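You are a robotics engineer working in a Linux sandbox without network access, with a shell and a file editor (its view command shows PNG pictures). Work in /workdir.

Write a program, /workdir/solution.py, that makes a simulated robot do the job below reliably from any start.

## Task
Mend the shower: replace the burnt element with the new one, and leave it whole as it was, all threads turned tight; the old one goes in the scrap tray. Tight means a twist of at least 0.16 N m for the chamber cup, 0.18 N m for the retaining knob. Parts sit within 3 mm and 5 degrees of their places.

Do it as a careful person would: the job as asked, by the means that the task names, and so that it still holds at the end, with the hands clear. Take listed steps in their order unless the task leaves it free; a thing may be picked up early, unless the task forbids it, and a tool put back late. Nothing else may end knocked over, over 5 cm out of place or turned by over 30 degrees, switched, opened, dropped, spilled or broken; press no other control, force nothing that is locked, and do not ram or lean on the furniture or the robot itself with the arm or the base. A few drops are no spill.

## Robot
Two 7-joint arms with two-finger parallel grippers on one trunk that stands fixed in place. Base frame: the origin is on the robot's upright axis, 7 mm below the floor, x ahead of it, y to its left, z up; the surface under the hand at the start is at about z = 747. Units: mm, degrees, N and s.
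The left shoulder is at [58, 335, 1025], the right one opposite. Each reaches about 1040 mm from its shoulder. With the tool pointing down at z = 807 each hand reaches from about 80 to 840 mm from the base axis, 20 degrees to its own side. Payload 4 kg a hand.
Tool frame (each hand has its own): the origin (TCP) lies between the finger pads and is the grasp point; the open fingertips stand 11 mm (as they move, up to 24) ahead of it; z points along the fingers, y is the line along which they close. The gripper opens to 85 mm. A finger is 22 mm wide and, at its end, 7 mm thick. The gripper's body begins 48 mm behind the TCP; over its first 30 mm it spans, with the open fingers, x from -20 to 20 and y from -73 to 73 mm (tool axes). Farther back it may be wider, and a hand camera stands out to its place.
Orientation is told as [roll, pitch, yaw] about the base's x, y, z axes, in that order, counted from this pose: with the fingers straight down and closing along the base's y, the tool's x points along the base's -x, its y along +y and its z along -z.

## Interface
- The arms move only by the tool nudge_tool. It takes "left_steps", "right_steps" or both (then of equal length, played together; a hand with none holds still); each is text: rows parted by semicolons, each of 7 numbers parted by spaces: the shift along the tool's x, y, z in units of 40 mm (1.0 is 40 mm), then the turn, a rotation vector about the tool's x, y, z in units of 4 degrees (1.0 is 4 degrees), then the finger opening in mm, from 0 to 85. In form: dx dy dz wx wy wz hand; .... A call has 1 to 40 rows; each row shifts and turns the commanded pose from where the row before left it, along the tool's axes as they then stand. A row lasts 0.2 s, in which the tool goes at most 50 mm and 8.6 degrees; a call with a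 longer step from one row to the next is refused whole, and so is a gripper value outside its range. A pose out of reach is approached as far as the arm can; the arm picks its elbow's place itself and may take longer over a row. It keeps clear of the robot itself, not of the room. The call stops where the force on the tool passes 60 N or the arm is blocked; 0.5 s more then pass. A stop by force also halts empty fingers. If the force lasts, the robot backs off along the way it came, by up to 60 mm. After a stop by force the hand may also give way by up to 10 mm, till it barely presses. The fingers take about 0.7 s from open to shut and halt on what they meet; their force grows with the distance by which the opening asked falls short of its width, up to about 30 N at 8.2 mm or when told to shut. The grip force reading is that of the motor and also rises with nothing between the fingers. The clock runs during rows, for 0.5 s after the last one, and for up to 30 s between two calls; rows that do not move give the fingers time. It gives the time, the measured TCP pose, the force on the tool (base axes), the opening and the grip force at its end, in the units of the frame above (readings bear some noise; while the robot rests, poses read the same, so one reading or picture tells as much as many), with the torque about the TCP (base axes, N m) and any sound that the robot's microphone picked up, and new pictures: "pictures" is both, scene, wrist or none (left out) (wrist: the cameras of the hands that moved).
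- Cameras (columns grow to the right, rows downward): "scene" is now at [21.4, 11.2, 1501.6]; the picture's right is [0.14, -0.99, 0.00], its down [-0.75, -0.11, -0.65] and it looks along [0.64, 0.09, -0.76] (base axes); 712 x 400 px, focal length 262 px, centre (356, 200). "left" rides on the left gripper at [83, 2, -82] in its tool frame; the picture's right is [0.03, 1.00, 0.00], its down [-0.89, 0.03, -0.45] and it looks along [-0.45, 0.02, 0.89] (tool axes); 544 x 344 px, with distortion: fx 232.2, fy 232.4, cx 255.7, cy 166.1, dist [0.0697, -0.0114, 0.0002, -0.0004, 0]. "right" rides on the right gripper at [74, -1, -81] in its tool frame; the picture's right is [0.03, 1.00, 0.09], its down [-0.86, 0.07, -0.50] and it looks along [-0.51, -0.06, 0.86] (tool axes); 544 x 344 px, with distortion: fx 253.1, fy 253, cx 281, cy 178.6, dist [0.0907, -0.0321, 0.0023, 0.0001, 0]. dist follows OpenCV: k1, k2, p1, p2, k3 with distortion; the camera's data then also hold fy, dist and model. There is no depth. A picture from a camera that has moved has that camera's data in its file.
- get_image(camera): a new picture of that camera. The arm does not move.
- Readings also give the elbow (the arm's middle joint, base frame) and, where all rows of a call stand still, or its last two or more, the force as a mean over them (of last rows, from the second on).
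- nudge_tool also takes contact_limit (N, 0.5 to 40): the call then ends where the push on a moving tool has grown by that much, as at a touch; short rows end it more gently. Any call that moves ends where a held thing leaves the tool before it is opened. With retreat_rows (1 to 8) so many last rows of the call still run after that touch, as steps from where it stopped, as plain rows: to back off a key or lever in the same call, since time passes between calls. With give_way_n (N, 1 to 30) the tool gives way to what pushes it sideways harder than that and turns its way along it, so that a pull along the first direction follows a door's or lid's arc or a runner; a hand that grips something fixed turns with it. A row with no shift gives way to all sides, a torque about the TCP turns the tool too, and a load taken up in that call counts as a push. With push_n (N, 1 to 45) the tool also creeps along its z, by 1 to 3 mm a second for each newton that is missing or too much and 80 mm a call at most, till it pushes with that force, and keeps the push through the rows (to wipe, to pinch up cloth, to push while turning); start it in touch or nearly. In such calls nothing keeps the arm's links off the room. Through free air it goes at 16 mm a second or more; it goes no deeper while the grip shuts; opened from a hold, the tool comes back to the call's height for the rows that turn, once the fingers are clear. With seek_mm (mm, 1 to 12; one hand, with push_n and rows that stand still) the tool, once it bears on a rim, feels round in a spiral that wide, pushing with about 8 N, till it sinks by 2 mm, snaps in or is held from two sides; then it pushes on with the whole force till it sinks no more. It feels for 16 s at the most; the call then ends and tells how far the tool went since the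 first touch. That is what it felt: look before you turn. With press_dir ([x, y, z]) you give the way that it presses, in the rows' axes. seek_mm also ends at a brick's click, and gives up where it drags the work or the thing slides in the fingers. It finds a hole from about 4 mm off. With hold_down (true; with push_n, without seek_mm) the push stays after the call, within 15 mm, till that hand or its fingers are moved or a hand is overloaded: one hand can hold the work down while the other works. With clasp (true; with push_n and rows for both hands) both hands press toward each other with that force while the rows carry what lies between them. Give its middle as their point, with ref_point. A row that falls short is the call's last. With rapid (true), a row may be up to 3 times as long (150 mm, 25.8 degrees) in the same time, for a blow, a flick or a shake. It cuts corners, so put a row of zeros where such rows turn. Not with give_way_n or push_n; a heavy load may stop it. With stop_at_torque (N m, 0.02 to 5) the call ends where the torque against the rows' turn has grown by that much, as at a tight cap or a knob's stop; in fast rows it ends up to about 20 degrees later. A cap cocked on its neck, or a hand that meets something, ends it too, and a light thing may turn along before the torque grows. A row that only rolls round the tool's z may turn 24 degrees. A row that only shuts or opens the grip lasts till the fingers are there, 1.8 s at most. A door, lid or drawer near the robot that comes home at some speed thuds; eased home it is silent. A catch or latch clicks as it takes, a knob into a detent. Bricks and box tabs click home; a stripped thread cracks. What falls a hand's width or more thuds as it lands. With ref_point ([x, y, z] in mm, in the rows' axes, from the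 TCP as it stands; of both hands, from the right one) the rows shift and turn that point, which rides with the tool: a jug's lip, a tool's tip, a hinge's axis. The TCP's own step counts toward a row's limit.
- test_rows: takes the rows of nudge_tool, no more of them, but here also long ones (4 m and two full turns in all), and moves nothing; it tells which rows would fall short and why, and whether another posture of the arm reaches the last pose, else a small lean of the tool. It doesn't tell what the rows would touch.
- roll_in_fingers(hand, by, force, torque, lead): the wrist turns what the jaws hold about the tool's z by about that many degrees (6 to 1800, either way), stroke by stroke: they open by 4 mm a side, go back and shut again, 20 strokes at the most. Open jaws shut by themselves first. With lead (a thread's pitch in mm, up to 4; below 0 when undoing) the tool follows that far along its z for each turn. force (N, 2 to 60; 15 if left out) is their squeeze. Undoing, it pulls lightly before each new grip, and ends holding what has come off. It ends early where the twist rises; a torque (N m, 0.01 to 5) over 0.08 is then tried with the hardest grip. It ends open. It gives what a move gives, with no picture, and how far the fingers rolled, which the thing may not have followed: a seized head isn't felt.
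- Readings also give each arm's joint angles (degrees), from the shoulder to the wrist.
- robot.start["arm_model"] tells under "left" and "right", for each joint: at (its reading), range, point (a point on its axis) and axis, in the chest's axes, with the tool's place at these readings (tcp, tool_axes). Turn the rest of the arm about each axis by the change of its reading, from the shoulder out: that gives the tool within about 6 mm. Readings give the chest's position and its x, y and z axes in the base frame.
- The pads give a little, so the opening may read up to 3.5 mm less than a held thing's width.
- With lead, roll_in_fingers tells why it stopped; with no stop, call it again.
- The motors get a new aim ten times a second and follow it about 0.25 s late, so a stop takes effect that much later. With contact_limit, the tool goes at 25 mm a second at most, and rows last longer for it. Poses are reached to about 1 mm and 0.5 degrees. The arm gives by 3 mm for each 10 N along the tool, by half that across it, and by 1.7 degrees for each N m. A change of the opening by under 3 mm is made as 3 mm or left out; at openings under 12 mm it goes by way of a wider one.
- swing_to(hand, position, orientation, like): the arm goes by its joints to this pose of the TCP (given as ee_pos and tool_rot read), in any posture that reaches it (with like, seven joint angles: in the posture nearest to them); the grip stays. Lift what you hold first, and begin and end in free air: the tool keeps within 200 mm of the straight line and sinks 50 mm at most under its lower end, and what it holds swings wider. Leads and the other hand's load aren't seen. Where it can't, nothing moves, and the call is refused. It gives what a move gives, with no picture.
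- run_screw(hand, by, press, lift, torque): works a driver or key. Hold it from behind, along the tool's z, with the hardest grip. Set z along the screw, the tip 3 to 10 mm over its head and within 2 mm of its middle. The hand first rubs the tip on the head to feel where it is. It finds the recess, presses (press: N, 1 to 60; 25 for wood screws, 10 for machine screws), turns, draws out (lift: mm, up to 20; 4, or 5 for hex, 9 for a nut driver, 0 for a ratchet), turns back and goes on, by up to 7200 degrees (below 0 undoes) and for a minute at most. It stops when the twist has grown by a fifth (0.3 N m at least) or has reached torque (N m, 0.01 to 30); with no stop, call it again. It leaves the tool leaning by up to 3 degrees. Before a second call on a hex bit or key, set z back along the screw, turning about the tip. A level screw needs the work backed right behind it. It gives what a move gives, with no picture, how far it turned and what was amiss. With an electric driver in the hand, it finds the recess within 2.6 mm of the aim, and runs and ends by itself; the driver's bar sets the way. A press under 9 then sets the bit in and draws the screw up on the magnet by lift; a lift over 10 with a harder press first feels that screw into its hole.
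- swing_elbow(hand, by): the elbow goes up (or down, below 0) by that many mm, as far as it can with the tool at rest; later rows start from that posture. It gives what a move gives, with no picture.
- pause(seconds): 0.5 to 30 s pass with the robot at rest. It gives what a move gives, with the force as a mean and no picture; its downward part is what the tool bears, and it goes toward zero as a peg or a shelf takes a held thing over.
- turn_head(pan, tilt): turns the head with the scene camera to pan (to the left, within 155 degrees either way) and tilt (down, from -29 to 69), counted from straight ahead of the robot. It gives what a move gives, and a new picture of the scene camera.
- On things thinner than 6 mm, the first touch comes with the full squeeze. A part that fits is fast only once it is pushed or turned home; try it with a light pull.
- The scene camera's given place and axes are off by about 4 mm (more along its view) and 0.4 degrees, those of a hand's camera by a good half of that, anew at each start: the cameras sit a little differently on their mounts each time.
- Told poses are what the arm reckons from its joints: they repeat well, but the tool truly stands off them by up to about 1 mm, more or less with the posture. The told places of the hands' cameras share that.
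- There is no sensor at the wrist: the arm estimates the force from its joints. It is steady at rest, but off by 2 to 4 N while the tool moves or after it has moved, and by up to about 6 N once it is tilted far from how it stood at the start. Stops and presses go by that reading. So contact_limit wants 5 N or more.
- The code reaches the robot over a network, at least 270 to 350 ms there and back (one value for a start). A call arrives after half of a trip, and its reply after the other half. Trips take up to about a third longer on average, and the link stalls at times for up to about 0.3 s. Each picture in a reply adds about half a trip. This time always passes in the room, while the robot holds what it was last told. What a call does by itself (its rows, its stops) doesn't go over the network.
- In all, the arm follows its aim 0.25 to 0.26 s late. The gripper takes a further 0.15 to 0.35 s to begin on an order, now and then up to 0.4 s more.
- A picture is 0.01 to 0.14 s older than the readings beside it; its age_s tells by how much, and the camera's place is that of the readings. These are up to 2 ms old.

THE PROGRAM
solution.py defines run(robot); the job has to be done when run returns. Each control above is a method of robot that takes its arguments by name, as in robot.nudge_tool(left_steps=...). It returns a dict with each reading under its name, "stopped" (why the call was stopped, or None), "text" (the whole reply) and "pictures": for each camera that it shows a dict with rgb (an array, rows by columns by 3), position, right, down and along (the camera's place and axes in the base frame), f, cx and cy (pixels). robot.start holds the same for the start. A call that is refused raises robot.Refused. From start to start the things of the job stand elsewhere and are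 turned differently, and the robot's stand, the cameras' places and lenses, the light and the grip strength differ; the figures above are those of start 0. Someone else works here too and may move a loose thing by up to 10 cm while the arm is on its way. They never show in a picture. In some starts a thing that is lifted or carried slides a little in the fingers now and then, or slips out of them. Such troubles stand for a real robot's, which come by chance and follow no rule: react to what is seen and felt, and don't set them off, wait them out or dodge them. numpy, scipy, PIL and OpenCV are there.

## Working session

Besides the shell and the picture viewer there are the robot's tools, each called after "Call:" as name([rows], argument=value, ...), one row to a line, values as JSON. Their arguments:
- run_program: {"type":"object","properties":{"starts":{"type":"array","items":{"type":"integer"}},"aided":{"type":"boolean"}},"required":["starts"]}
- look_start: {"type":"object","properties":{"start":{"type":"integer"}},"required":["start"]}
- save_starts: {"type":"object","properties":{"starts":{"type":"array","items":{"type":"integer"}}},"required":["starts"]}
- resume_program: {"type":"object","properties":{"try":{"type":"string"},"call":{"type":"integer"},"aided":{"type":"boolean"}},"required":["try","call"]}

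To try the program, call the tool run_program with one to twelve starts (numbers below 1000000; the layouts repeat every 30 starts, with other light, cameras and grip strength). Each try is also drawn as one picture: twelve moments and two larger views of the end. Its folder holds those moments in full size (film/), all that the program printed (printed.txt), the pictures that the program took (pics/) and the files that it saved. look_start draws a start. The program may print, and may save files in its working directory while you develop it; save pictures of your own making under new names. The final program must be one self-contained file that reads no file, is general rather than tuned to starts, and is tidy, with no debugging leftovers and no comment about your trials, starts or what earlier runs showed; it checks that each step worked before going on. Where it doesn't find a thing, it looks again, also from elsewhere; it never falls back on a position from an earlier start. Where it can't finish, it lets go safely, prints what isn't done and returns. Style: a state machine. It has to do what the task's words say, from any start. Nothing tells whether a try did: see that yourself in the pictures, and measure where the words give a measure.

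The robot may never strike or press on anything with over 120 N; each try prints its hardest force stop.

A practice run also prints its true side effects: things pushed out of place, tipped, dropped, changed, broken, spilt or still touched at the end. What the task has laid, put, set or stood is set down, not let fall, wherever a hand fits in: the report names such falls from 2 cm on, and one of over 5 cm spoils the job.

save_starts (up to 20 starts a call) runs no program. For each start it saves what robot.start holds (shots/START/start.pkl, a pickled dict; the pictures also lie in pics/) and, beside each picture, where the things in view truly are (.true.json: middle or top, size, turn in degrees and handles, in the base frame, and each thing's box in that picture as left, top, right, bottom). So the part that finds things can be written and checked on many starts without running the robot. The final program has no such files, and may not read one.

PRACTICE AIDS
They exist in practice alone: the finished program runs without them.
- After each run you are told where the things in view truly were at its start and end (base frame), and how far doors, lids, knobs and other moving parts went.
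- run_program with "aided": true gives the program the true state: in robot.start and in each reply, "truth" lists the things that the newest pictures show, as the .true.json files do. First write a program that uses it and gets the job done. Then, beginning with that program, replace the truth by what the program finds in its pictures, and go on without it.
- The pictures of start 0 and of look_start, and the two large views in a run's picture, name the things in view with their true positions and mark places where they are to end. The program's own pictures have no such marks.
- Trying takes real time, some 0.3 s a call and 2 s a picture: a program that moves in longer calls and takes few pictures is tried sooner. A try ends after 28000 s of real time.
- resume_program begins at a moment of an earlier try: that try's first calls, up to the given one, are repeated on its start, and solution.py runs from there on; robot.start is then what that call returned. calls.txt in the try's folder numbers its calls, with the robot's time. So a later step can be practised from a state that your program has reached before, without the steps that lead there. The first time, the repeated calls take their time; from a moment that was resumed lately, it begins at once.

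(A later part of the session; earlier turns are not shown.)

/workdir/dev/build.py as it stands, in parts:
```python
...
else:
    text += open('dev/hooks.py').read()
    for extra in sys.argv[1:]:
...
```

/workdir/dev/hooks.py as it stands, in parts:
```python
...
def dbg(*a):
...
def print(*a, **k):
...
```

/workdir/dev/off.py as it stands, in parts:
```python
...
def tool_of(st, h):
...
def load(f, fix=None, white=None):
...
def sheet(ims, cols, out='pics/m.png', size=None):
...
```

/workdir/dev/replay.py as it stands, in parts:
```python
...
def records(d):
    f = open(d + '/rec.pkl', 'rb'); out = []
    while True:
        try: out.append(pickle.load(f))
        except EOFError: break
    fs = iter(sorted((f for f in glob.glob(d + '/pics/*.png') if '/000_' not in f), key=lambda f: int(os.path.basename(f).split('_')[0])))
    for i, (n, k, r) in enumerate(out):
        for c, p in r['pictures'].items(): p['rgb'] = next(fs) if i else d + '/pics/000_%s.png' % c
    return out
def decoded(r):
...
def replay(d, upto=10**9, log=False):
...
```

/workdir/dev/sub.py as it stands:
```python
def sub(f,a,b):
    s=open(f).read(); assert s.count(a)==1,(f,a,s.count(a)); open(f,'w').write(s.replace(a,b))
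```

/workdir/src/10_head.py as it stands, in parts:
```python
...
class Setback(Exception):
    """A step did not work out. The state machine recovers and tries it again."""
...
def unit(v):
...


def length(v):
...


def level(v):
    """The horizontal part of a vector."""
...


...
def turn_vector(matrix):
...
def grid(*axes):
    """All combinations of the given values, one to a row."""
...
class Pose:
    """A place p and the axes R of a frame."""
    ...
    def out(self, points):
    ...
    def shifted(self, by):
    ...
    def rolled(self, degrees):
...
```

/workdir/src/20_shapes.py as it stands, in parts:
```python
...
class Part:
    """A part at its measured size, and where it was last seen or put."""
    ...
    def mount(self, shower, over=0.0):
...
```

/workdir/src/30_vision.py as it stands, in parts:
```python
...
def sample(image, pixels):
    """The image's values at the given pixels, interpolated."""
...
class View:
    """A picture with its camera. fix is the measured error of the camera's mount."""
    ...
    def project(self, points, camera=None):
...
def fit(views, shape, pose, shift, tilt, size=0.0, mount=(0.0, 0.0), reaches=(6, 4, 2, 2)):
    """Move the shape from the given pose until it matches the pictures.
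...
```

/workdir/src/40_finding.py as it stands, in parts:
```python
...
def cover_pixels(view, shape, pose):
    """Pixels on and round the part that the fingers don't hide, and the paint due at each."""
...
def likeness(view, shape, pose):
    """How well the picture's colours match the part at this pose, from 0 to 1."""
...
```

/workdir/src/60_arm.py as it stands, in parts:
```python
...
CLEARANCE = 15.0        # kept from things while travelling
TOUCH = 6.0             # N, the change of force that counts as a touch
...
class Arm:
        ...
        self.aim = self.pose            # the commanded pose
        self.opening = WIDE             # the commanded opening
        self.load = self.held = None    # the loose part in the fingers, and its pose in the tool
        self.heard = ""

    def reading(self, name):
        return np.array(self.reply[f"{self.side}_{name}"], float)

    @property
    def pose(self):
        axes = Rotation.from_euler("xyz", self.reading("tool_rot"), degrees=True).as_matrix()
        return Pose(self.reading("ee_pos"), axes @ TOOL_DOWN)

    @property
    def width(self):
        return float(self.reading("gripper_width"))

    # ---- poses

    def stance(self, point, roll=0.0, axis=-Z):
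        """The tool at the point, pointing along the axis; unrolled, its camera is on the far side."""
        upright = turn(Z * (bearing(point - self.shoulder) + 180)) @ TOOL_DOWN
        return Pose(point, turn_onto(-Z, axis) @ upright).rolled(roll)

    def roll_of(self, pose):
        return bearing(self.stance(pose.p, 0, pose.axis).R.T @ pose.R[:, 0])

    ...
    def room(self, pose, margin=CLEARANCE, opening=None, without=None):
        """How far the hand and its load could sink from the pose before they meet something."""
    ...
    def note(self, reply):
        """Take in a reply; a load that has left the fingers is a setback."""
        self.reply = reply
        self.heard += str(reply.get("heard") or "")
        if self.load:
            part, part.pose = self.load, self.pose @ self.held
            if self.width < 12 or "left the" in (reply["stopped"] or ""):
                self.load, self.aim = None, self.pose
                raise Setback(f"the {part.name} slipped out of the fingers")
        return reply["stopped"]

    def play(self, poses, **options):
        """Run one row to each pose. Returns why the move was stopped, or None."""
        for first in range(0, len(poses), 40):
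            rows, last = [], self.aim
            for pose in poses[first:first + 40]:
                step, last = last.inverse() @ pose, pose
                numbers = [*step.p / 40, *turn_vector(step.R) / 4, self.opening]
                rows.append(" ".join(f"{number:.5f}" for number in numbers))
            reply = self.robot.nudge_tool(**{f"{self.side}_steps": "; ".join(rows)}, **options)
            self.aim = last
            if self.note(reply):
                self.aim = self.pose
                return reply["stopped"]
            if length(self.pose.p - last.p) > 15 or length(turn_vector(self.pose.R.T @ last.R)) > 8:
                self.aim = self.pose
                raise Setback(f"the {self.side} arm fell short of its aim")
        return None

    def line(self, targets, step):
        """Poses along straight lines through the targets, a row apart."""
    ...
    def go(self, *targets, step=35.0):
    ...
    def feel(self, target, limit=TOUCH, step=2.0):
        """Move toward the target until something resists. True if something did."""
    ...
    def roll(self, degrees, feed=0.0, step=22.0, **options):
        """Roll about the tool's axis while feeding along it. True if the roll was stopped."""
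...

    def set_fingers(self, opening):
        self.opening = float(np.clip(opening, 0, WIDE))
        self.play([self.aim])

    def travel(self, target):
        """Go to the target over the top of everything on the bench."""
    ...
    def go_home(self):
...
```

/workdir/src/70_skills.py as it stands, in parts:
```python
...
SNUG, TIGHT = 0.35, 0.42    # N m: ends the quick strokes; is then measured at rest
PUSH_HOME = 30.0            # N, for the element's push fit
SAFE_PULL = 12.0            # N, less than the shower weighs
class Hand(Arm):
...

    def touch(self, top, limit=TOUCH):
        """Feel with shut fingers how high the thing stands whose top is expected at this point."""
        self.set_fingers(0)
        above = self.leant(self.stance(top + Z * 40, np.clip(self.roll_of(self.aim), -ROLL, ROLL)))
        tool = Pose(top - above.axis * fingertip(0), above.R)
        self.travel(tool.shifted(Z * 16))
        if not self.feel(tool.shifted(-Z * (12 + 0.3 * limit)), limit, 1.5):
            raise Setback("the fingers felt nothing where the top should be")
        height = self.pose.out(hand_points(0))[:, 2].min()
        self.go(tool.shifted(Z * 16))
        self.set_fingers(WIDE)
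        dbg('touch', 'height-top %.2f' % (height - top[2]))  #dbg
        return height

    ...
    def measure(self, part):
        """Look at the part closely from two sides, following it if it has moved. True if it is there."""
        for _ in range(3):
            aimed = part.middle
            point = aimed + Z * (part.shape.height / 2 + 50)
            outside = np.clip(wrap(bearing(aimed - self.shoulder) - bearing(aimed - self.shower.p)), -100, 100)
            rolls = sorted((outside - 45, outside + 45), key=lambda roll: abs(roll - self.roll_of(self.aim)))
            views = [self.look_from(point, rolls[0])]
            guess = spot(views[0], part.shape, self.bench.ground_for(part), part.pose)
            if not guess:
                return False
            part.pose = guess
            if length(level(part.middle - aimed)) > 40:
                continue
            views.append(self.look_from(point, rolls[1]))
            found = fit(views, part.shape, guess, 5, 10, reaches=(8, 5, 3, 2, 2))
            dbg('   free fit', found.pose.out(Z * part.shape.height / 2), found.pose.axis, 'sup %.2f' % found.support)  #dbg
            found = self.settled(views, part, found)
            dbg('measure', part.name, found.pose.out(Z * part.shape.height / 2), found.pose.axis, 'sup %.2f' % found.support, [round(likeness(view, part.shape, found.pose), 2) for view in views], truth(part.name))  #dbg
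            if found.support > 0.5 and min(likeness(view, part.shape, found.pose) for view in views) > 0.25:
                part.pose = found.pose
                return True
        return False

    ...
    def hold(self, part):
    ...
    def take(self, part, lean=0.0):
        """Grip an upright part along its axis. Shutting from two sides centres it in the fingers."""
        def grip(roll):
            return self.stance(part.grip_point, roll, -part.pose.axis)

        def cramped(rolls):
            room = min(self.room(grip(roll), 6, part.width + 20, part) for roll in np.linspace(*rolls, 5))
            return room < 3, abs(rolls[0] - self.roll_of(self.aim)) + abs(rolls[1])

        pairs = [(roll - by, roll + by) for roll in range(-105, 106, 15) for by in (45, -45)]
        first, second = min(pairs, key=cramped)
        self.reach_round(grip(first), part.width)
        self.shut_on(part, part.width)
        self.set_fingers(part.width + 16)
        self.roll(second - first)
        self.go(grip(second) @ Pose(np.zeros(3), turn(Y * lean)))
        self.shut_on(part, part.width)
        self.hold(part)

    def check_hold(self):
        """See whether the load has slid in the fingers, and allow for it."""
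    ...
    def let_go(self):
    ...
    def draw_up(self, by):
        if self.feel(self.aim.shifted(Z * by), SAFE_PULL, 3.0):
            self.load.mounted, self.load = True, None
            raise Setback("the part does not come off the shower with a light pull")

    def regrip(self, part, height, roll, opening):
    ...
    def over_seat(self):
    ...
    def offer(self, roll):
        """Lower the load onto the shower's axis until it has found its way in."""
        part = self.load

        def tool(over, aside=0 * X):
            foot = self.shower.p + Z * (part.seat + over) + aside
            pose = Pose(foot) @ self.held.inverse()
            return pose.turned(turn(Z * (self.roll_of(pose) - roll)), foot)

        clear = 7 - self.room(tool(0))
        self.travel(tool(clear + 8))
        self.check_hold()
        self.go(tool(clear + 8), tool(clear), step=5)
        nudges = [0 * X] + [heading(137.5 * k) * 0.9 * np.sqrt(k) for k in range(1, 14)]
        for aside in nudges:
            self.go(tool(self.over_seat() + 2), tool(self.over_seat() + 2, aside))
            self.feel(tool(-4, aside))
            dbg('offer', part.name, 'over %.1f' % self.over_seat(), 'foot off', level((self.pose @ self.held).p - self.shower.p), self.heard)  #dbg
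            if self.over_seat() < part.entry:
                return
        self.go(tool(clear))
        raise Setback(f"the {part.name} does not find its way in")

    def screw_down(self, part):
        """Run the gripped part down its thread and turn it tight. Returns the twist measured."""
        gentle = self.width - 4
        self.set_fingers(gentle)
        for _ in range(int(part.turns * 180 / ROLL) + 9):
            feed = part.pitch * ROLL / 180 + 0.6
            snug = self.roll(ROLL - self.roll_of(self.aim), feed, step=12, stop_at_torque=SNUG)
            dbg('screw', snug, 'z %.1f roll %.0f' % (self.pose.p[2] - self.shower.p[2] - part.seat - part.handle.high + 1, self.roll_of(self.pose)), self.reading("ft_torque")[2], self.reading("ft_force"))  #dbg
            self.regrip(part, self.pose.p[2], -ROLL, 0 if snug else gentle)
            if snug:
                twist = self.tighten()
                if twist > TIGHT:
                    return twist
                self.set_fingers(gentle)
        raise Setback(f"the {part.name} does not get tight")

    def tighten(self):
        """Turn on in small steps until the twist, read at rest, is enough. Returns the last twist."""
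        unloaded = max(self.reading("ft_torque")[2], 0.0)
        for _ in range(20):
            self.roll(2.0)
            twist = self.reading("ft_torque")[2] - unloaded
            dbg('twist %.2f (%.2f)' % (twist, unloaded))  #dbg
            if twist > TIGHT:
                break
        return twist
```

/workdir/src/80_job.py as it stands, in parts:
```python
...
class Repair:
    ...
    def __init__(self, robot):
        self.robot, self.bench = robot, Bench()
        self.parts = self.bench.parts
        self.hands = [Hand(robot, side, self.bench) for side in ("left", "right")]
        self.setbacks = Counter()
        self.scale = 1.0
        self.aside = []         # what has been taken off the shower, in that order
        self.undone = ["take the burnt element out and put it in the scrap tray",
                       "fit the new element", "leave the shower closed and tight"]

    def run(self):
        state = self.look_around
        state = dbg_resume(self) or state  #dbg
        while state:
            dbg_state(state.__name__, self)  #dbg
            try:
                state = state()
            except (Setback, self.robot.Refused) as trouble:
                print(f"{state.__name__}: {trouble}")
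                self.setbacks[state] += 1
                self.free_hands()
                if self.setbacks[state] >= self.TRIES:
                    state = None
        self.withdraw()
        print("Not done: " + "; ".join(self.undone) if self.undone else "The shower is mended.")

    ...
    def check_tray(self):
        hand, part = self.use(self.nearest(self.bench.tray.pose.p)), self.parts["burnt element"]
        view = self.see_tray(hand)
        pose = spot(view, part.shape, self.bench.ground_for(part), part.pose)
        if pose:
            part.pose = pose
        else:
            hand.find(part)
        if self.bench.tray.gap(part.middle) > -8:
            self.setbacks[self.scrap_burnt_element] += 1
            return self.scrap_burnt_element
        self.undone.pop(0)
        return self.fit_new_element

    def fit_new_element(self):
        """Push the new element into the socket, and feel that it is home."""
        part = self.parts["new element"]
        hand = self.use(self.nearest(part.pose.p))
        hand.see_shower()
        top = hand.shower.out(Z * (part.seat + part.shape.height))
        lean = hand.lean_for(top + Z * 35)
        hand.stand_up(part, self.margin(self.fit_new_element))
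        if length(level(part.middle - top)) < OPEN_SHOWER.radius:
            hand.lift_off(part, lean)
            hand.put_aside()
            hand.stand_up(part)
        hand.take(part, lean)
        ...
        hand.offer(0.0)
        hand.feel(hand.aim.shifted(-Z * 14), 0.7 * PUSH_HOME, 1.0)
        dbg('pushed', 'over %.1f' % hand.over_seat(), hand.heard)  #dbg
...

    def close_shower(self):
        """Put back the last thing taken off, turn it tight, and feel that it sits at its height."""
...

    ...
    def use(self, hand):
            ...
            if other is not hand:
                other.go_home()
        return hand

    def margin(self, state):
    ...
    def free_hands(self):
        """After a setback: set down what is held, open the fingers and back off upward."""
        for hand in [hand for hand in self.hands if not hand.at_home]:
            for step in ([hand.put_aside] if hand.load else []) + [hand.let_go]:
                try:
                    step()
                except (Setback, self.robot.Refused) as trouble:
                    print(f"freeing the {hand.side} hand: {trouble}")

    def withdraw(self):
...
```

```bash
cd /workdir && python3 - <<'E'
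exec(open('dev/sub.py').read())
sub('src/60_arm.py','''            self.aim = last
            if self.note(reply):
                self.aim = self.pose
                return reply["stopped"]
            if length(self.pose.p - last.p) > 15 or length(turn_vector(self.pose.R.T @ last.R)) > 8:
                self.aim = self.pose
                raise Setback(f"the {self.side} arm fell short of its aim")
        return None
''','''            stopped = self.note(reply)
            if stopped or length(self.pose.p - last.p) > 5 or length(turn_vector(self.pose.R.T @ last.R)) > 5:
                self.aim = self.pose
                return stopped or "fell short of its aim"
            self.aim = last
        return None
''')
sub('src/60_arm.py','''    def set_fingers(self, opening):''','''    def press(self, force, **options):
        """Push straight down with this force, starting in touch."""
        self.play([self.aim] * 8, push_n=force, press_dir=(-Z @ self.aim.R).tolist(), **options)
        self.aim = self.pose

    def set_fingers(self, opening):''')
sub('src/60_arm.py','''        self.heard += str(reply.get("heard") or "")
''','''        self.heard += str(reply.get("heard") or "")
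''')
sub('src/70_skills.py','''    def touch(self, top, limit=TOUCH):
        """Feel with shut fingers how high the thing stands whose top is expected at this point."""
        self.set_fingers(0)
''','''    def touch(self, top, force=None):
        """Feel with shut fingers how high a top stands that is expected at this point.

        With a force, it is first pressed down with that.
        """
''')
sub('src/70_skills.py','''        if not self.feel(tool.shifted(-Z * (12 + 0.3 * limit)), limit, 1.5):
            raise Setback("the fingers felt nothing where the top should be")
''','''        self.set_fingers(0)
        if not self.feel(tool.shifted(-Z * 14), step=1.5):
            raise Setback("the fingers felt nothing where the top should be")
        if force:
            self.press(force)
            return self.touch(top)
''')
sub('src/70_skills.py','''        def tool(over, aside=0 * X):
            foot = self.shower.p + Z * (part.seat + over) + aside
''','''        def tool(over):
            foot = self.shower.p + Z * (part.seat + over)
''')
s=open('src/70_skills.py').read()
a=s.index('        clear = 7 - self.room(tool(0))'); b=s.index('    def screw_down')
s=s[:a]+'''        clear = tool(CLEARANCE - self.room(tool(0)))
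        self.travel(clear)
        self.check_hold()
        self.go(clear)
        self.feel(tool(-5))
        dbg('offer', part.name, 'over %.1f' % self.over_seat(), 'foot off', level((self.pose @ self.held).p - self.shower.p))  #dbg
        if part.entry < self.over_seat() < part.shape.height + 15:
            self.press(8, seek_mm=5)
            dbg('offer sought', part.name, 'over %.1f' % self.over_seat(), 'foot off', level((self.pose @ self.held).p - self.shower.p))  #dbg
            self.feel(self.aim.shifted(-Z * (self.over_seat() + 5)))
        if self.over_seat() > part.entry:
            self.draw_up(clear.p[2] - self.aim.p[2])
            raise Setback(f"the {part.name} does not find its way in")

'''+s[b:]
open('src/70_skills.py','w').write(s)
sub('src/70_skills.py','''        if self.feel(self.aim.shifted(Z * by), SAFE_PULL, 3.0):
            self.load.mounted, self.load = True, None
            raise Setback("the part does not come off the shower with a light pull")
''','''        """Pull the load straight up; where it sticks, ease it with a twist and pull again."""
        start = self.aim
        for twist in (0, 15, -15, 0):
            if not self.feel(start.shifted(Z * by).rolled(twist), SAFE_PULL, 3.0):
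                return
        self.feel(start.shifted(-Z))
        part, self.load, self.load.mounted = self.load, self.load, True
        self.load = None
        raise Setback(f"the {part.name} does not come off the shower with a light pull")
''')
sub('src/70_skills.py','''        part, self.load, self.load.mounted = self.load, self.load, True
        self.load = None
''','''        part, self.load = self.load, None
        part.mounted = True
''')
sub('src/70_skills.py','''        self.hold(part)
        self.draw_up(self.cleared''','''        self.hold(part)
        dbg_pull(self)  #dbg
        self.draw_up(self.cleared''')
open('dev/hooks.py','a').write('''
def dbg_pull(h):
    if h.load.name != 'burnt element': return
    F = [h.reading('ft_force')[2]]
    for k in range(8):
        if 'pop' in h.heard: break
        h.play([h.aim.shifted(Z * 0.8)]); F.append(h.reading('ft_force')[2])
    dbg('pull', np.array(F), h.heard)
''')
sub('src/70_skills.py','''            found = fit(views, part.shape, guess, 5, 10, reaches=(8, 5, 3, 2, 2))
''','''            sight = unit(part.middle - views[0].camera.p)
            found = max((fit(views, part.shape, guess.shifted(sight * depth), 5, 10, reaches=(8, 5, 3, 2, 2))
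                         for depth in (0, -7, 7, -14)), key=lambda found: found.support)
''')
sub('src/70_skills.py','''PUSH_HOME = 30.0            # N, for the element's push fit''','''PUSH_HOME = (20, 32, 45)    # N, tried in turn on the element's push fit''')
# job
sub('src/80_job.py','''                if self.setbacks[state] >= self.TRIES:
                    state = None
''','''                state = redo.get(state, state) if self.setbacks[state] < self.TRIES else None
''')
sub('src/80_job.py','''        state = self.look_around
''','''        redo = {self.check_tray: self.scrap_burnt_element, self.check_new_element: self.fit_new_element}
        state = self.look_around
''')
sub('src/80_job.py','''            self.setbacks[self.scrap_burnt_element] += 1
            return self.scrap_burnt_element
''','''            raise Setback("the burnt element is not in the tray")
''')
s=open('src/80_job.py').read()
a=s.index('        hand.feel(hand.aim.shifted(-Z * 14)'); b=s.index('    def close_shower')
s=s[:a]+'''        hand.press(PUSH_HOME[0])
        dbg('pushed', 'over %.1f' % hand.over_seat(), hand.heard)  #dbg
        hand.let_go()
        part.mount(hand.shower)
        return self.check_new_element

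    def check_new_element(self):
        """It has to have snapped in, and to stand at its height."""
        hand, part = self.working, self.parts["new element"]
        top = part.pose.out(Z * part.shape.height)
        for force in PUSH_HOME[1:]:
            proud = hand.touch(top, None if hand.snapped else force) - top[2]
            if hand.snapped and abs(proud) < 2:
                self.undone.pop(0)
                return self.close_shower
        raise Setback(f"the new element is not home, it stands {proud:.1f} mm proud")

'''+s[b:]
open('src/80_job.py','w').write(s)
sub('src/80_job.py','''                other.go_home()
        return hand''','''                other.go_home()
        self.working = hand
        return hand''')
sub('src/80_job.py','''        self.setbacks = Counter()
''','''        self.working = self.hands[0]
        self.setbacks = Counter()
''')
sub('src/80_job.py','''        for hand in [hand for hand in self.hands if not hand.at_home]:
            for step in ([hand.put_aside] if hand.load else []) + [hand.let_go]:
                try:
                    step()
                except (Setback, self.robot.Refused) as trouble:
                    print(f"freeing the {hand.side} hand: {trouble}")
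''','''        hand = self.working
        for step in ([hand.put_aside] if hand.load else []) + [hand.let_go]:
            try:
                step()
            except (Setback, self.robot.Refused) as trouble:
                print(f"freeing the {hand.side} hand: {trouble}")
''')
sub('src/80_job.py','"""Push the new element into the socket, and feel that it is home."""','"""Push the new element into the socket."""')
sub('src/60_arm.py','''    # ---- poses
''','''    @property
    def snapped(self):
        """Whether a push fit was last heard to snap in rather than to pop out."""
        return self.heard.rfind("snap") > self.heard.rfind("pop")

    # ---- poses
''')
sub('src/70_skills.py','''        for _ in range(20):
            self.roll(2.0)''','''        for _ in range(30):
            self.roll(1.2)''')
E
python3 dev/build.py
```

```text
1625 lines
```

Call:
run_program(starts=[3,5,7,8,9,18,26,28], aided=true)

```text
start 3: the program ran to its end; ended at 705 s after 322 calls; force stops 0; side effects: none; picture: runs/021_start3/film.png
truly, at the start (base frame, mm): spray plate middle [640.0, -8.0, 857.0], turned -96.0 degrees; new element middle [537.0, -261.0, 763.0], turned -122.0 degrees; retaining knob middle [640.0, -8.0, 893.0], turned -96.0 degrees; scrap tray top [755.0, 203.0, 757.0], turned 57.0 degrees
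truly, at the end (base frame, mm): spray plate middle [398.0, 92.0, 779.0], turned 98.0 degrees; new element middle [600.0, -207.0, 777.0], turned 94.0 degrees; retaining knob middle [398.0, 92.0, 817.0], turned -24.0 degrees; burnt element middle [755.0, 204.0, 781.0], turned 136.0 degrees; scrap tray top [755.0, 203.0, 757.0], turned 57.0 degrees
open_shower: the knob slipped out of the fingers
fit_new_element: the right arm fell short of its aim
fit_new_element: the new element does not come off the shower with a light pull
fit_new_element: the right arm fell short of its aim
fit_new_element: the right arm fell short of its aim
fit_new_element: the right arm fell short of its aim
Not done: fit the new element; leave the shower closed and tight
t=704 calls=322

start 5: the program ran to its end; ended at 812 s after 355 calls; force stops 0; side effects: none; picture: runs/021_start5/film.png
truly, at the start (base frame, mm): spray plate middle [665.0, -74.0, 834.0], turned -84.0 degrees; new element middle [629.0, -207.0, 754.0], turned 154.0 degrees; retaining knob middle [665.0, -74.0, 866.0], turned -84.0 degrees; scrap tray top [767.0, 182.0, 746.0], turned -19.0 degrees; clamped shower body middle [684.0, -71.0, 779.0], turned -84.0 degrees
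truly, at the end (base frame, mm): spray plate middle [445.0, -154.0, 750.0], turned -81.0 degrees; new element middle [665.0, -74.0, 822.0], turned 108.0 degrees; chamber cup middle [484.0, 126.0, 768.0], turned 114.0 degrees; retaining knob middle [486.0, 25.0, 744.0], turned 172.0 degrees; burnt element middle [763.0, 183.0, 768.0], turned -113.0 degrees; scrap tray top [767.0, 182.0, 746.0], turned -19.0 degrees
fit_new_element: the right arm fell short of its aim
fit_new_element: the new element does not come off the shower with a light pull
fit_new_element: the right arm fell short of its aim
fit_new_element: the new element does not come off the shower with a light pull
fit_new_element: the right arm fell short of its aim
Not done: fit the new element; leave the shower closed and tight
t=812 calls=355

start 7: the program ran to its end; ended at 961 s after 423 calls; force stops 0; side effects: none; picture: runs/021_start7/film.png
truly, at the start (base frame, mm): spray plate middle [666.0, -18.0, 853.0], turned -78.0 degrees; new element middle [525.0, -170.0, 757.0], turned 162.0 degrees; retaining knob middle [666.0, -18.0, 887.0], turned -78.0 degrees; scrap tray top [735.0, 222.0, 759.0], turned 180.0 degrees
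truly, at the end (base frame, mm): spray plate middle [446.0, -137.0, 764.0], turned -73.0 degrees; new element middle [666.0, -17.0, 840.0], turned 78.0 degrees; chamber cup middle [706.0, -277.0, 794.0], turned 74.0 degrees; retaining knob middle [465.0, 43.0, 758.0], turned 177.0 degrees; burnt element middle [735.0, 220.0, 782.0], turned -2.0 degrees; scrap tray top [736.0, 222.0, 759.0], turned 180.0 degrees
fit_new_element: the right arm fell short of its aim
fit_new_element: the right arm fell short of its aim
fit_new_element: the right arm fell short of its aim
fit_new_element: the right arm fell short of its aim
fit_new_element: the right arm fell short of its aim
Not done: fit the new element; leave the shower closed and tight
t=960 calls=423

start 8: the program ran to its end; ended at 646 s after 301 calls; force stops 0; side effects: none; picture: runs/021_start8/film.png
truly, at the start (base frame, mm): spray plate middle [674.0, 50.0, 846.0], turned -108.0 degrees; new element middle [597.0, -125.0, 756.0], turned -114.0 degrees; retaining knob middle [674.0, 50.0, 883.0], turned -108.0 degrees; scrap tray top [785.0, 286.0, 746.0], turned -7.0 degrees
truly, at the end (base frame, mm): spray plate middle [434.0, -72.0, 769.0], turned 42.0 degrees; new element middle [674.0, 51.0, 834.0], turned 119.0 degrees; retaining knob middle [434.0, -72.0, 805.0], turned 43.0 degrees; burnt element middle [785.0, 285.0, 770.0], turned -33.0 degrees; scrap tray top [785.0, 286.0, 746.0], turned -7.0 degrees
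fit_new_element: the right arm fell short of its aim
fit_new_element: the left arm fell short of its aim
fit_new_element: the left arm fell short of its aim
fit_new_element: the left arm fell short of its aim
fit_new_element: the new element does not come off the shower with a light pull
Not done: fit the new element; leave the shower closed and tight
t=646 calls=301

start 9: the program ran to its end; ended at 426 s after 201 calls; force stops 0; side effects: none; picture: runs/021_start9/film.png
truly, at the start (base frame, mm): spray plate middle [636.0, -46.0, 839.0], turned -76.0 degrees; new element middle [484.0, -208.0, 744.0], turned 166.0 degrees; retaining knob middle [636.0, -46.0, 873.0], turned -76.0 degrees; scrap tray top [706.0, 186.0, 746.0], turned 85.0 degrees; scrap tray middle [706.0, 186.0, 753.0], turned 85.0 degrees; clamped shower body middle [656.0, -41.0, 781.0], turned -76.0 degrees
truly, at the end (base frame, mm): spray plate middle [636.0, -46.0, 839.0], turned -76.0 degrees; new element middle [615.0, -265.0, 765.0], turned 112.0 degrees; retaining knob middle [636.0, -46.0, 873.0], turned -76.0 degrees; scrap tray top [706.0, 186.0, 746.0], turned 85.0 degrees
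stand_new_element: the new element is nowhere to be seen
stand_new_element: the new element is nowhere to be seen
stand_new_element: the new element is nowhere to be seen
stand_new_element: the new element is nowhere to be seen
stand_new_element: the new element is nowhere to be seen
Not done: take the burnt element out and put it in the scrap tray; fit the new element; leave the shower closed and tight
t=426 calls=201

start 18: the program ran to its end; ended at 901 s after 405 calls; force stops 0; side effects: none; picture: runs/021_start18/film.png
truly, at the start (base frame, mm): spray plate middle [618.0, -36.0, 855.0], turned -82.0 degrees; new element middle [470.0, -203.0, 762.0], turned 179.0 degrees; retaining knob middle [618.0, -36.0, 888.0], turned -82.0 degrees; scrap tray top [737.0, 215.0, 765.0], turned 103.0 degrees; clamped shower body middle [638.0, -33.0, 798.0], turned -82.0 degrees
truly, at the end (base frame, mm): spray plate middle [398.0, -117.0, 769.0], turned -77.0 degrees; new element middle [618.0, -36.0, 843.0], turned -81.0 degrees; chamber cup middle [558.0, 124.0, 799.0], turned 118.0 degrees; retaining knob middle [438.0, 64.0, 763.0], turned -123.0 degrees; burnt element middle [737.0, 213.0, 787.0], turned 159.0 degrees; scrap tray top [737.0, 215.0, 765.0], turned 103.0 degrees
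fit_new_element: the right arm fell short of its aim
fit_new_element: the new element does not come off the shower with a light pull
fit_new_element: the right arm fell short of its aim
fit_new_element: the right arm fell short of its aim
fit_new_element: the right arm fell short of its aim
Not done: fit the new element; leave the shower closed and tight
t=901 calls=405

start 26: the program ran to its end; ended at 707 s after 322 calls; force stops 0; side effects: none; picture: runs/021_start26/film.png
truly, at the start (base frame, mm): spray plate middle [581.0, 13.0, 848.0], turned -101.0 degrees; new element middle [589.0, -103.0, 759.0], turned -101.0 degrees; retaining knob middle [581.0, 13.0, 883.0], turned -101.0 degrees; scrap tray top [711.0, 226.0, 749.0], turned -107.0 degrees
truly, at the end (base frame, mm): spray plate middle [343.0, -127.0, 771.0], turned 42.0 degrees; new element middle [581.0, 13.0, 834.0], turned 53.0 degrees; retaining knob middle [343.0, -127.0, 807.0], turned 43.0 degrees; burnt element middle [711.0, 226.0, 773.0], turned 152.0 degrees; scrap tray top [711.0, 226.0, 749.0], turned -107.0 degrees; scrap tray middle [711.0, 226.0, 755.0], turned -107.0 degrees
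fit_new_element: the right arm fell short of its aim
fit_new_element: the left arm fell short of its aim
fit_new_element: the new element does not come off the shower with a light pull
fit_new_element: the left arm fell short of its aim
fit_new_element: the left arm fell short of its aim
Not done: fit the new element; leave the shower closed and tight
t=707 calls=322

start 28: the program ran to its end; ended at 118 s after 53 calls; force stops 0; side effects: none; picture: runs/021_start28/film.png
truly, at the start (base frame, mm): spray plate middle [596.0, -140.0, 845.0], turned -82.0 degrees; new element middle [650.0, -237.0, 757.0], turned -169.0 degrees; retaining knob middle [596.0, -140.0, 880.0], turned -82.0 degrees; scrap tray top [733.0, 95.0, 747.0], turned 120.0 degrees; clamped shower body middle [617.0, -137.0, 784.0], turned -82.0 degrees; scrap tray middle [733.0, 95.0, 754.0], turned 120.0 degrees
truly, at the end (base frame, mm): spray plate middle [596.0, -140.0, 845.0], turned -82.0 degrees; new element middle [650.0, -237.0, 757.0], turned -169.0 degrees; retaining knob middle [596.0, -140.0, 880.0], turned -82.0 degrees; scrap tray top [733.0, 95.0, 747.0], turned 120.0 degrees; clamped shower body middle [617.0, -137.0, 784.0], turned -82.0 degrees
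stand_new_element: the right arm fell short of its aim
stand_new_element: the right arm fell short of its aim
stand_new_element: the right arm fell short of its aim
stand_new_element: the right arm fell short of its aim
stand_new_element: the right arm fell short of its aim
Not done: take the burnt element out and put it in the scrap tray; fit the new element; leave the shower closed and tight
t=118 calls=53
```

```bash
cd /workdir; grep -B9 -m1 'PRINT' runs/021_start7/log.txt | cut -c1-230; echo; grep -B4 -m1 'PRINT' runs/021_start28/log.txt | cut -c1-230; echo;  grep -B6 -A12 -m1 'PRINT' runs/021_start3/log.txt | grep -v track| cut -c1-250; grep -h ' pull ' runs/021*/log.txt | grep -v PRINT
```

```text
[235 584] hold new element slid 2.1 sup 0.74 [-2.01  0.39  0.42 -1.59  0.38  0.42] T: off(tool) [-0.79  0.57 -1.46] tilt 0/0
[236 585]   . nudge r 1  p [667.4, -15.9, 888.6] r [0.1, 0.3, -152.8] F [0.9, -1.1, 0.8] Tz -0.05 w 28.4 34.8 j [21, 63, -26, 33, 23, 86, -8] 
[236 585]    track [0.1  0.42 1.21] [ 0.05 -0.09 -0.09]
[237 589]   . nudge r 16 {'contact_limit': 6.0} p [668.0, -16.0, 862.2] r [0.1, 0.4, -152.8] F [-0.1, 0.6, 5.8] Tz -0.05 w 28.4 34.7 j [20, 64, -27, 36, 25, 82, -9] 
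[237 589] offer new element over 0.5 foot off [0.84 0.39 0.  ]
[238 592]   . nudge r 8 {'push_n': 20, 'press_dir': [-0.00355249396527331, -0.0017453654359882542, 0.9999921667123802]} p [667.6, -16.5, 861.1] r [0.0, 0.7, -152.9] F [-5.3, -3.2, 20.2] Tz 0.1 w 28.4 35.0 j [20, 64, -27, 37, 25, 8
[238 592] pushed over -0.6 snap
[239 594]   . nudge r 1  p [667.6, -16.6, 861.1] r [0.0, 0.8, -152.9] F [1.6, 1.2, -0.9] Tz 0.13 w 48.9 0.1 j [20, 64, -27, 38, 24, 81, -9] 
[240 595]   . nudge r 3  p [667.4, -16.3, 880.3] r [0.2, 0.2, -152.9] F [0.5, 1.3, 0.4] Tz -0.14 w 48.9 0.1 j [21, 64, -27, 34, 24, 85, -8] 
[240 595] PRINT fit_new_element: the right arm fell short of its aim

[33 85] guess [  42.41 -514.68  750.51] [0.98 0.16 0.12] sup 0.45 score 0.11
[33 85] guess [  44.61 -523.89  749.89] [0.91 0.39 0.13] sup 0.50 score 0.10
[33 85] guess [  81.56 -510.4   732.33] [0.06 0.07 1.  ] sup 0.61 score 0.10
[34 90]   . nudge r 21  p [180.6, -472.9, 861.3] r [0.2, 0.2, 122.3] F [0.6, 0.0, 0.3] Tz 0.08 w 85.2 0.1 j [-100, 10, -55, 145, 16, 30, -26]  right hand out of reach, approached as far as the arm can: row 13 (row 13: joint 4 at i
[34 90] PRINT stand_new_element: the right arm fell short of its aim

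[96 239]   . nudge r 21  p [639.7, -7.6, 912.3] r [0.0, -0.1, -0.6] F [-2.8, 0.0, -2.3] Tz 0.06 w 33.6 32.7 j [15, 64, -56, 39, 48, 91, 133] 
[97 242]   . nudge r 8 {'contact_limit': 6.0} p [639.5, -7.2, 921.2] r [0.0, -0.2, -0.7] F [-2.2, -1.0, -3.5] Tz -0.11 w 33.6 32.6 j [16, 64, -56, 38, 48, 92, 133] 
[97 242] unscrew h 6.1 rise 8.9
[98 242]   . get_image {'camera': 'right'}
[98 242] base knob T: off(tool) [-0.02 -0.55 -0.51] tilt 0/0
[99 245]   . nudge r 16 {'contact_limit': 12.0} p [639.7, -7.5, 948.7] r [0.0, -0.2, -0.7] F [-0.9, -0.4, -4.2] Tz -0.08 w 0.0 21.1 j [17, 63, -55, 33, 48, 96, 135] stopped in row 10 (right hand): the held thing left the tool; the commanded pose is n
[99 245] PRINT open_shower: the knob slipped out of the fingers
[100 246]   . nudge r 1  p [639.6, -7.5, 948.7] r [0.0, -0.2, -0.7] F [-0.8, -0.4, -4.3] Tz -0.09 w 19.9 0.1 j [17, 63, -55, 33, 48, 96, 135] 
[101 248]   . nudge r 3  p [639.2, -7.6, 984.5] r [0.0, -0.2, -0.7] F [-0.9, 1.0, -2.4] Tz 0.03 w 19.9 0.1 j [20, 62, -54, 26, 47, 101, 138] 
[101 248] STATE open_shower
[102 251]   . nudge r 13  p [639.3, -7.3, 988.5] r [0.8, 0.2, -70.9] F [-0.4, -0.8, -2.6] Tz 0.08 w 19.9 0.1 j [20, 60, -48, 27, 42, 99, 69] 
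[103 251]   . get_image {'camera': 'right'}
[104 255]   . nudge r 8  p [639.3, -6.8, 989.0] r [-0.9, 0.3, 128.9] F [-0.7, -2.1, -2.4] Tz 0.01 w 19.9 0.0 j [35, 56, 25, 29, -20, 96, -74] 
[105 255]   . get_image {'camera': 'right'}
[105 255] see_shower [-0.05 -0.18  6.17] sup 1.00 holes 55 T:[662.0, -10.0, 794.0] yaw -96.0 tilt 0 z [753.0, 835.0] size 158.0
[105 255] shows blue [np.float32(0.9195), np.float32(0.90108013)]
[106 258]   . nudge r 1  p [639.3, -7.5, 988.7] r [-0.9, 0.3, 129.1] F [-1.5, -1.2, -1.7] Tz -0.03 w 54.0 0.1 j [35, 56, 25, 29, -20, 96, -74] 
[203 492] pull [0.4 0.3] pop
[126 302] pull [ 1.1  0.6 -2.  -0.3] pop
[145 348] pull [ 1.6 -0.7 -2.1  1.3] pop
[184 469] pull [-0.8 -0.9] pop
[203 516] pull [ 0.9  0.9 -1.2 -3.7  1. ] pop
[104 241] pull [ 1.9 -0.6 -1.8  0. ] pop
```

```bash
cd /workdir && dev/l 021_start9 44 75 | grep -v -e track -e '  \. ' | cut -c1-200 | head -40; cat > /tmp/r.py <<'E'
exec(open('/workdir/dev/replay.py').read())
ims=[]
for d in sorted(glob.glob('runs/021_*')):
    R=records(d); v=View(decoded(R[3][2])['pictures']['scene'])
    pts=grid(np.arange(600,-600,-4),np.arange(1100,100,-4))[:,::-1]; pts=np.c_[pts,np.full(len(pts),740.)]
    im=np.ascontiguousarray(sample(v.rgb,v.project(pts).reshape(250,300,2)).astype(np.uint8)[...,::-1])
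    for x in (200,300,400): cv2.line(im,(0,(1100-x)//4),(20,(1100-x)//4),(0,255,255))
    cv2.putText(im,d[-7:],(4,14),0,.5,(0,255,255)); ims.append(im)
R=records('runs/021_start9')
for n,(name,k,r) in enumerate(R):
    if 56<n<72 and r['pictures']: ims.append(cv2.resize(cv2.imread(r['pictures']['right']['rgb'])[50:250,160:400],(300,250)))
sheet(ims,4)
E
python3 /tmp/r.py
```

```text
[44 110] hold new element slid 1.8 sup 0.74 [-0.17  0.43 -1.78  0.6   0.44 -1.25] T: off(tool) [-0.4  -0.26 -0.61] tilt 91/90
[46 114] set_down new element dz 1.2
[51 121] guess [ 616.71 -289.13  751.55] [-0.09  0.99  0.05] sup 0.72 score 0.34
[51 121] guess [ 616.31 -288.64  750.26] [-0.08  0.99  0.07] sup 0.73 score 0.35
[51 121] guess [ 616.83 -289.28  752.06] [-0.09  1.    0.04] sup 0.74 score 0.35
[51 121] guess [ 616.79 -288.91  752.04] [-0.09  1.    0.02] sup 0.76 score 0.36
[53 126]    free fit [ 615.62 -267.57  755.05] [-0.08  0.99  0.07] sup 0.75
[53 126] measure new element [ 615.58 -267.59  754.94] [-0.08  0.99  0.09] sup 0.75 [0.47, 0.49] T:[616.0, -267.0, 756.0] yaw -179.0 tilt 86 z [734.0, 777.0] size 29.0
[53 126] turn_up width 29 tool axis [ 0.05 -0.57 -0.82] x [ 0.07 -0.82  0.57] goal [0. 0. 1.] [  26.   60.    0.   72.   35.   67. -131.]
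[57 136] shut new element w-width -1.3 off [ 9.73  0.01 26.1 ]
[58 136] base new element T: off(tool) [ 0.15 -0.46 -1.19] tilt 86/85
[60 141] hold new element slid 4.7 sup 0.74 [-1.31 -1.08  3.02 -2.2  -0.72  4.1 ] T: off(tool) [-0.42 -0.66 -1.02] tilt 1/0
[62 146] set_down new element dz 1.7
[67 153] guess [ 853.07 -174.74  754.06] [ 0.35 -0.93 -0.07] sup 0.28 score 0.07
[67 153] guess [ 844.22 -186.54  763.29] [ 0.64 -0.73 -0.24] sup 0.46 score 0.00
[67 153] guess [ 840.86 -193.72  760.55] [ 0.78 -0.59 -0.2 ] sup 0.45 score 0.07
[67 153] guess [ 620.98 -266.33  743.31] [-0.13 -0.05  0.99] sup 0.81 score 0.10
[69 160] guess [608.27 -22.52 851.87] [-0.05 -0.97 -0.22] sup 0.29 score 0.09
[69 160] guess [592.41 -29.46 852.75] [ 0.46 -0.88 -0.13] sup 0.24 score 0.05
[69 160] guess [ 271.7  -493.08  741.94] [-0.9  -0.42 -0.1 ] sup 0.50 score 0.09
[69 160] guess [ 268.7  -485.38  728.92] [ 0.2  -0.03  0.98] sup 0.64 score 0.07
[71 162] guess [691.99 -60.07 853.95] [-0.87 -0.41 -0.28] sup 0.19 score 0.03
[71 162] guess [623.07 -27.79 839.31] [-0.02 -0.97  0.23] sup 0.33 score 0.05
[71 162] guess [691.5  -74.86 838.39] [-0.97  0.02  0.26] sup 0.22 score 0.03
[71 162] guess [605.69 -30.36 845.76] [ 0.41 -0.91  0.06] sup 0.27 score 0.05
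[73 166] guess [ 104.95 -297.16  725.58] [ 0.09 -0.    1.  ] sup 0.26 score 0.03
[73 166] guess [  81.01 -284.64  742.42] [-0.38 -0.91 -0.17] sup 0.33 score 0.04
[73 166] guess [ 590.69 -283.98  757.64] [ 0.86  0.51 -0.01] sup 0.24 score 0.02
[73 166] guess [ 577.15 -269.62  751.42] [ 1.   -0.01 -0.02] sup 0.30 score 0.02
[75 169] guess [575.26 -17.96 821.22] [ 0.08 -0.99 -0.12] sup 0.28 score 0.06
[75 169] guess [ 246.34 -394.86  732.86] [0.25 0.17 0.95] sup 0.46 score 0.10
[75 169] guess [ 272.04 -426.98  744.38] [-0.99 -0.08 -0.08] sup 0.30 score 0.06
[75 169] guess [ 268.47 -418.9   741.38] [-0.98 -0.19  0.08] sup 0.35 score 0.08
```

View /workdir/pics/m.png

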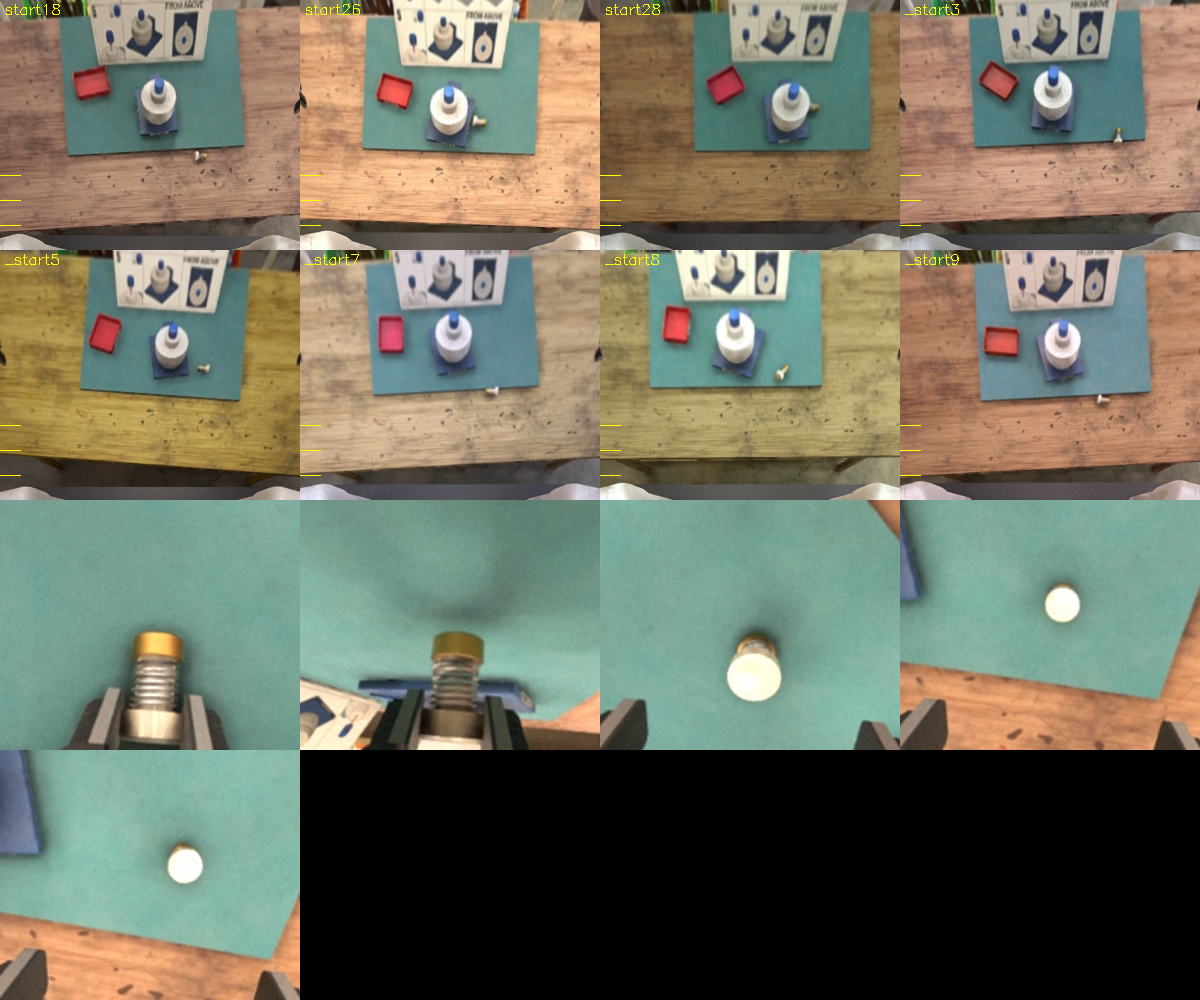

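```bash
cd /workdir && cat >> dev/replay.py <<'E'
def state(f):
    class U(pickle.Unpickler):
        def persistent_load(s, n): return None if n in ('robot', 'none') else globals()[n]
    return U(open(f, 'rb')).load()
def states(d): return sorted((int(f.split('_')[-1][:-4]), f) for f in glob.glob(d + '/state_*.pkl'))
def views_of(d):
    """(call, hand, view, truth dict, job state) for hand pictures after the survey"""
    S = [(n, state(f)) for n, f in states(d)]; S = [(n, s[1]) for n, s in S if s[0] != 'look_around']
    for n, (name, k, r) in enumerate(records(d)):
        if name != 'get_image' or not S or n <= S[0][0]: continue
        job = [s for m, s in S if m < n][-1]
        side = list(r['pictures'])[0]; h = [h for h in job['hands'] if h.side == side][0]
        v = View(decoded(r)['pictures'][side], h.fix, tool_of(r, side), r[side + '_gripper_width'], h.white)
        yield n, h, v, {t['name']: t for t in r.get('truth', [])}, job
TN = {'retaining knob': 'knob', 'spray plate': 'plate', 'chamber cup': 'cup', 'new element': 'new element', 'burnt element': 'burnt element'}
E
cat > /tmp/r.py <<'E'
exec(open('/workdir/dev/replay.py').read())
rows=[]
for d in sorted(glob.glob('runs/021_*')):
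    M=[]
    for n,h,v,T,job in views_of(d):
        teal=(v.redness<-0.2)&(v.blueness>0.05)&(v.blueness<0.45)
        mat=[np.median(x[teal]) for x in (v.redness,v.blueness,v.brightness)] if teal.mean()>0.03 else [np.nan]*3
        M.append(mat+[teal.mean()])
        for tn,t in T.items():
            if tn in TN and t['tilt']<2:
                part=Part(TN[tn],h.scale,None); pose=Pose(np.array(t['centre'])-Z*part.shape.height/2)
                if length(pose.p-v.tool.p)>350: continue
                px,paints=cover_pixels(v,part.shape,pose)
                for p in set(paints)-{'none'}:
                    if (paints==p).sum()>15:
                        rows.append((d[-2:],n,TN[tn],p,v.opening<70,*[np.median(sample(x,px[paints==p])) for x in (v.redness,v.blueness,v.brightness,v.rgb.max(2))],mat[2],likeness(v,part.shape,pose)))
    M=np.array(M); print(d,'mat',np.nanpercentile(M,[0,50,100],axis=0).T.ravel())
pickle.dump(rows,open('/tmp/rows.pkl','wb'))
for key in sorted({r[2:5] for r in rows}):
    A=np.array([r[5:] for r in rows if r[2:5]==key],float); A[:,4]=A[:,2]-A[:,4]
    print(*key,len(A),*np.nanpercentile(A,[3,50,97],axis=0).T)
E
python3 /tmp/r.py 2>&1 | grep -v PRINT
```

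```text
Traceback (most recent call last):
  File "/tmp/r.py", line 5, in <module>
    for n,h,v,T,job in views_of(d):
                       ~~~~~~~~^^^
  File "<string>", line 58, in views_of
  File "<string>", line 8, in tool_of
KeyError: 'right_ee_pos'
```

```bash
cd /workdir && python3 - <<'E'
exec(open('dev/sub.py').read())
sub('dev/replay.py',"""    for n, (name, k, r) in enumerate(records(d)):
        if name != 'get""","""    r = {}
    for n, (name, k, new) in enumerate(records(d)):
        r = {**r, **new}
        if name != 'get""")
E
python3 /tmp/r.py 2>&1 | grep -v PRINT
```

```text
runs/021_start18 mat [-0.36 -0.33 -0.32  0.18  0.19  0.21 -0.65 -0.51 -0.37  0.08  0.47  0.68]
runs/021_start26 mat [-0.39 -0.37 -0.36  0.21  0.22  0.23 -0.6  -0.48 -0.34  0.13  0.43  0.75]
runs/021_start28 mat [-0.42 -0.42 -0.42  0.19  0.19  0.19 -0.42 -0.42 -0.42  0.15  0.15  0.15]
runs/021_start3 mat [-0.4  -0.39 -0.37  0.19  0.21  0.22 -0.73 -0.64 -0.51  0.05  0.45  0.74]
runs/021_start5 mat [-0.43 -0.42 -0.37  0.18  0.19  0.2  -0.51 -0.35 -0.21  0.06  0.46  0.66]
runs/021_start7 mat [-0.41 -0.4  -0.36  0.18  0.2   0.23 -0.68 -0.51 -0.38  0.05  0.49  0.7 ]
runs/021_start8 mat [-0.36 -0.35 -0.34  0.17  0.19  0.2  -0.77 -0.59 -0.5   0.19  0.41  0.62]
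runs/021_start9 mat [-0.37 -0.36 -0.35  0.17  0.18  0.19 -0.5  -0.4  -0.31  0.17  0.34  0.71]
burnt element brass False 27 [0.16 1.23 1.83] [-1.67 -1.34 -0.47] [-1.65 -0.77 -0.46] [ 36.39  99.18 137.35] [-1.17 -0.2  -0.09] [0.07 0.15 0.53]
burnt element brass True 46 [0.17 0.36 1.8 ] [-1.61 -0.74 -0.43] [-2.25 -1.06 -0.58] [ 18.34  65.66 115.62] [-1.78 -0.64 -0.03] [0.1  0.25 0.52]
burnt element char False 27 [0.11 0.17 0.34] [-0.27 -0.19 -0.09] [-1.4  -1.16 -0.93] [44.5  65.45 87.7 ] [-0.93 -0.59 -0.47] [0.07 0.15 0.53]
burnt element char True 50 [0.09 0.14 0.25] [-0.24 -0.16 -0.08] [-1.63 -1.15 -0.92] [35.62 64.69 94.11] [-1.17 -0.65 -0.43] [0.1  0.26 0.52]
cup grey False 17 [-0.03 -0.01  0.05] [-0.04  0.04  0.06] [-0.83 -0.55 -0.3 ] [ 77.02 117.93 167.69] [-0.45 -0.01  0.23] [0.23 0.47 0.69]
cup grey True 45 [-0.04 -0.    0.06] [-0.06  0.01  0.05] [-0.85 -0.62  0.06] [ 68.53 117.01 250.81] [-0.56 -0.11  0.56] [0.16 0.33 0.63]
knob blue False 40 [-0.48 -0.37 -0.31] [0.58 0.68 0.72] [-0.47 -0.23 -0.03] [107.05 151.3  207.07] [-0.01  0.25  0.43] [0.41 0.54 0.67]
knob blue True 48 [-0.42 -0.32 -0.23] [0.52 0.6  0.7 ] [-0.85 -0.58  0.02] [ 62.02 117.23 173.26] [-0.51 -0.03  0.45] [0.18 0.36 0.62]
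new element brass False 171 [-0.12  0.08  0.21] [-0.61 -0.41 -0.22] [-1.55 -1.17 -0.66] [ 36.62  66.5  138.  ] [-1.05 -0.65 -0.3 ] [0.04 0.4  0.52]
new element brass True 155 [-0.12  0.15  0.29] [-0.81 -0.52 -0.34] [-1.67 -1.2  -0.6 ] [ 29.72  61.22 126.4 ] [-1.2  -0.65 -0.1 ] [0.11 0.31 0.51]
new element coil False 127 [-0.04  0.01  0.11] [-0.19 -0.04  0.03] [-0.95 -0.63 -0.43] [ 66.27 114.92 174.63] [-0.53 -0.14  0.07] [0.11 0.42 0.52]
new element coil True 121 [-0.05  0.    0.03] [-0.1  -0.02  0.03] [-1.12 -0.71 -0.49] [ 62.09 103.53 142.56] [-0.63 -0.15  0.03] [0.1  0.29 0.45]
new element cream False 175 [-0.07  0.02  0.06] [-0.19 -0.11  0.09] [-0.15 -0.    0.15] [148.08 233.21 254.34] [0.22 0.52 0.62] [0.03 0.4  0.52]
new element cream True 155 [-0.05  0.06  0.1 ] [-0.26 -0.17 -0.01] [-0.82 -0.38  0.17] [ 71.86 163.05 254.22] [-0.49  0.17  0.67] [0.11 0.31 0.51]
plate white False 87 [-0.06  0.    0.02] [-0.03 -0.    0.08] [-0.2  -0.01  0.19] [178.41 220.25 253.83] [0.32 0.48 0.6 ] [0.31 0.62 0.73]
plate white True 78 [-0.02  0.    0.02] [-0.03 -0.    0.02] [-0.17  0.    0.23] [159.5  206.   249.89] [0.28 0.53 0.59] [0.5  0.65 0.83]
```

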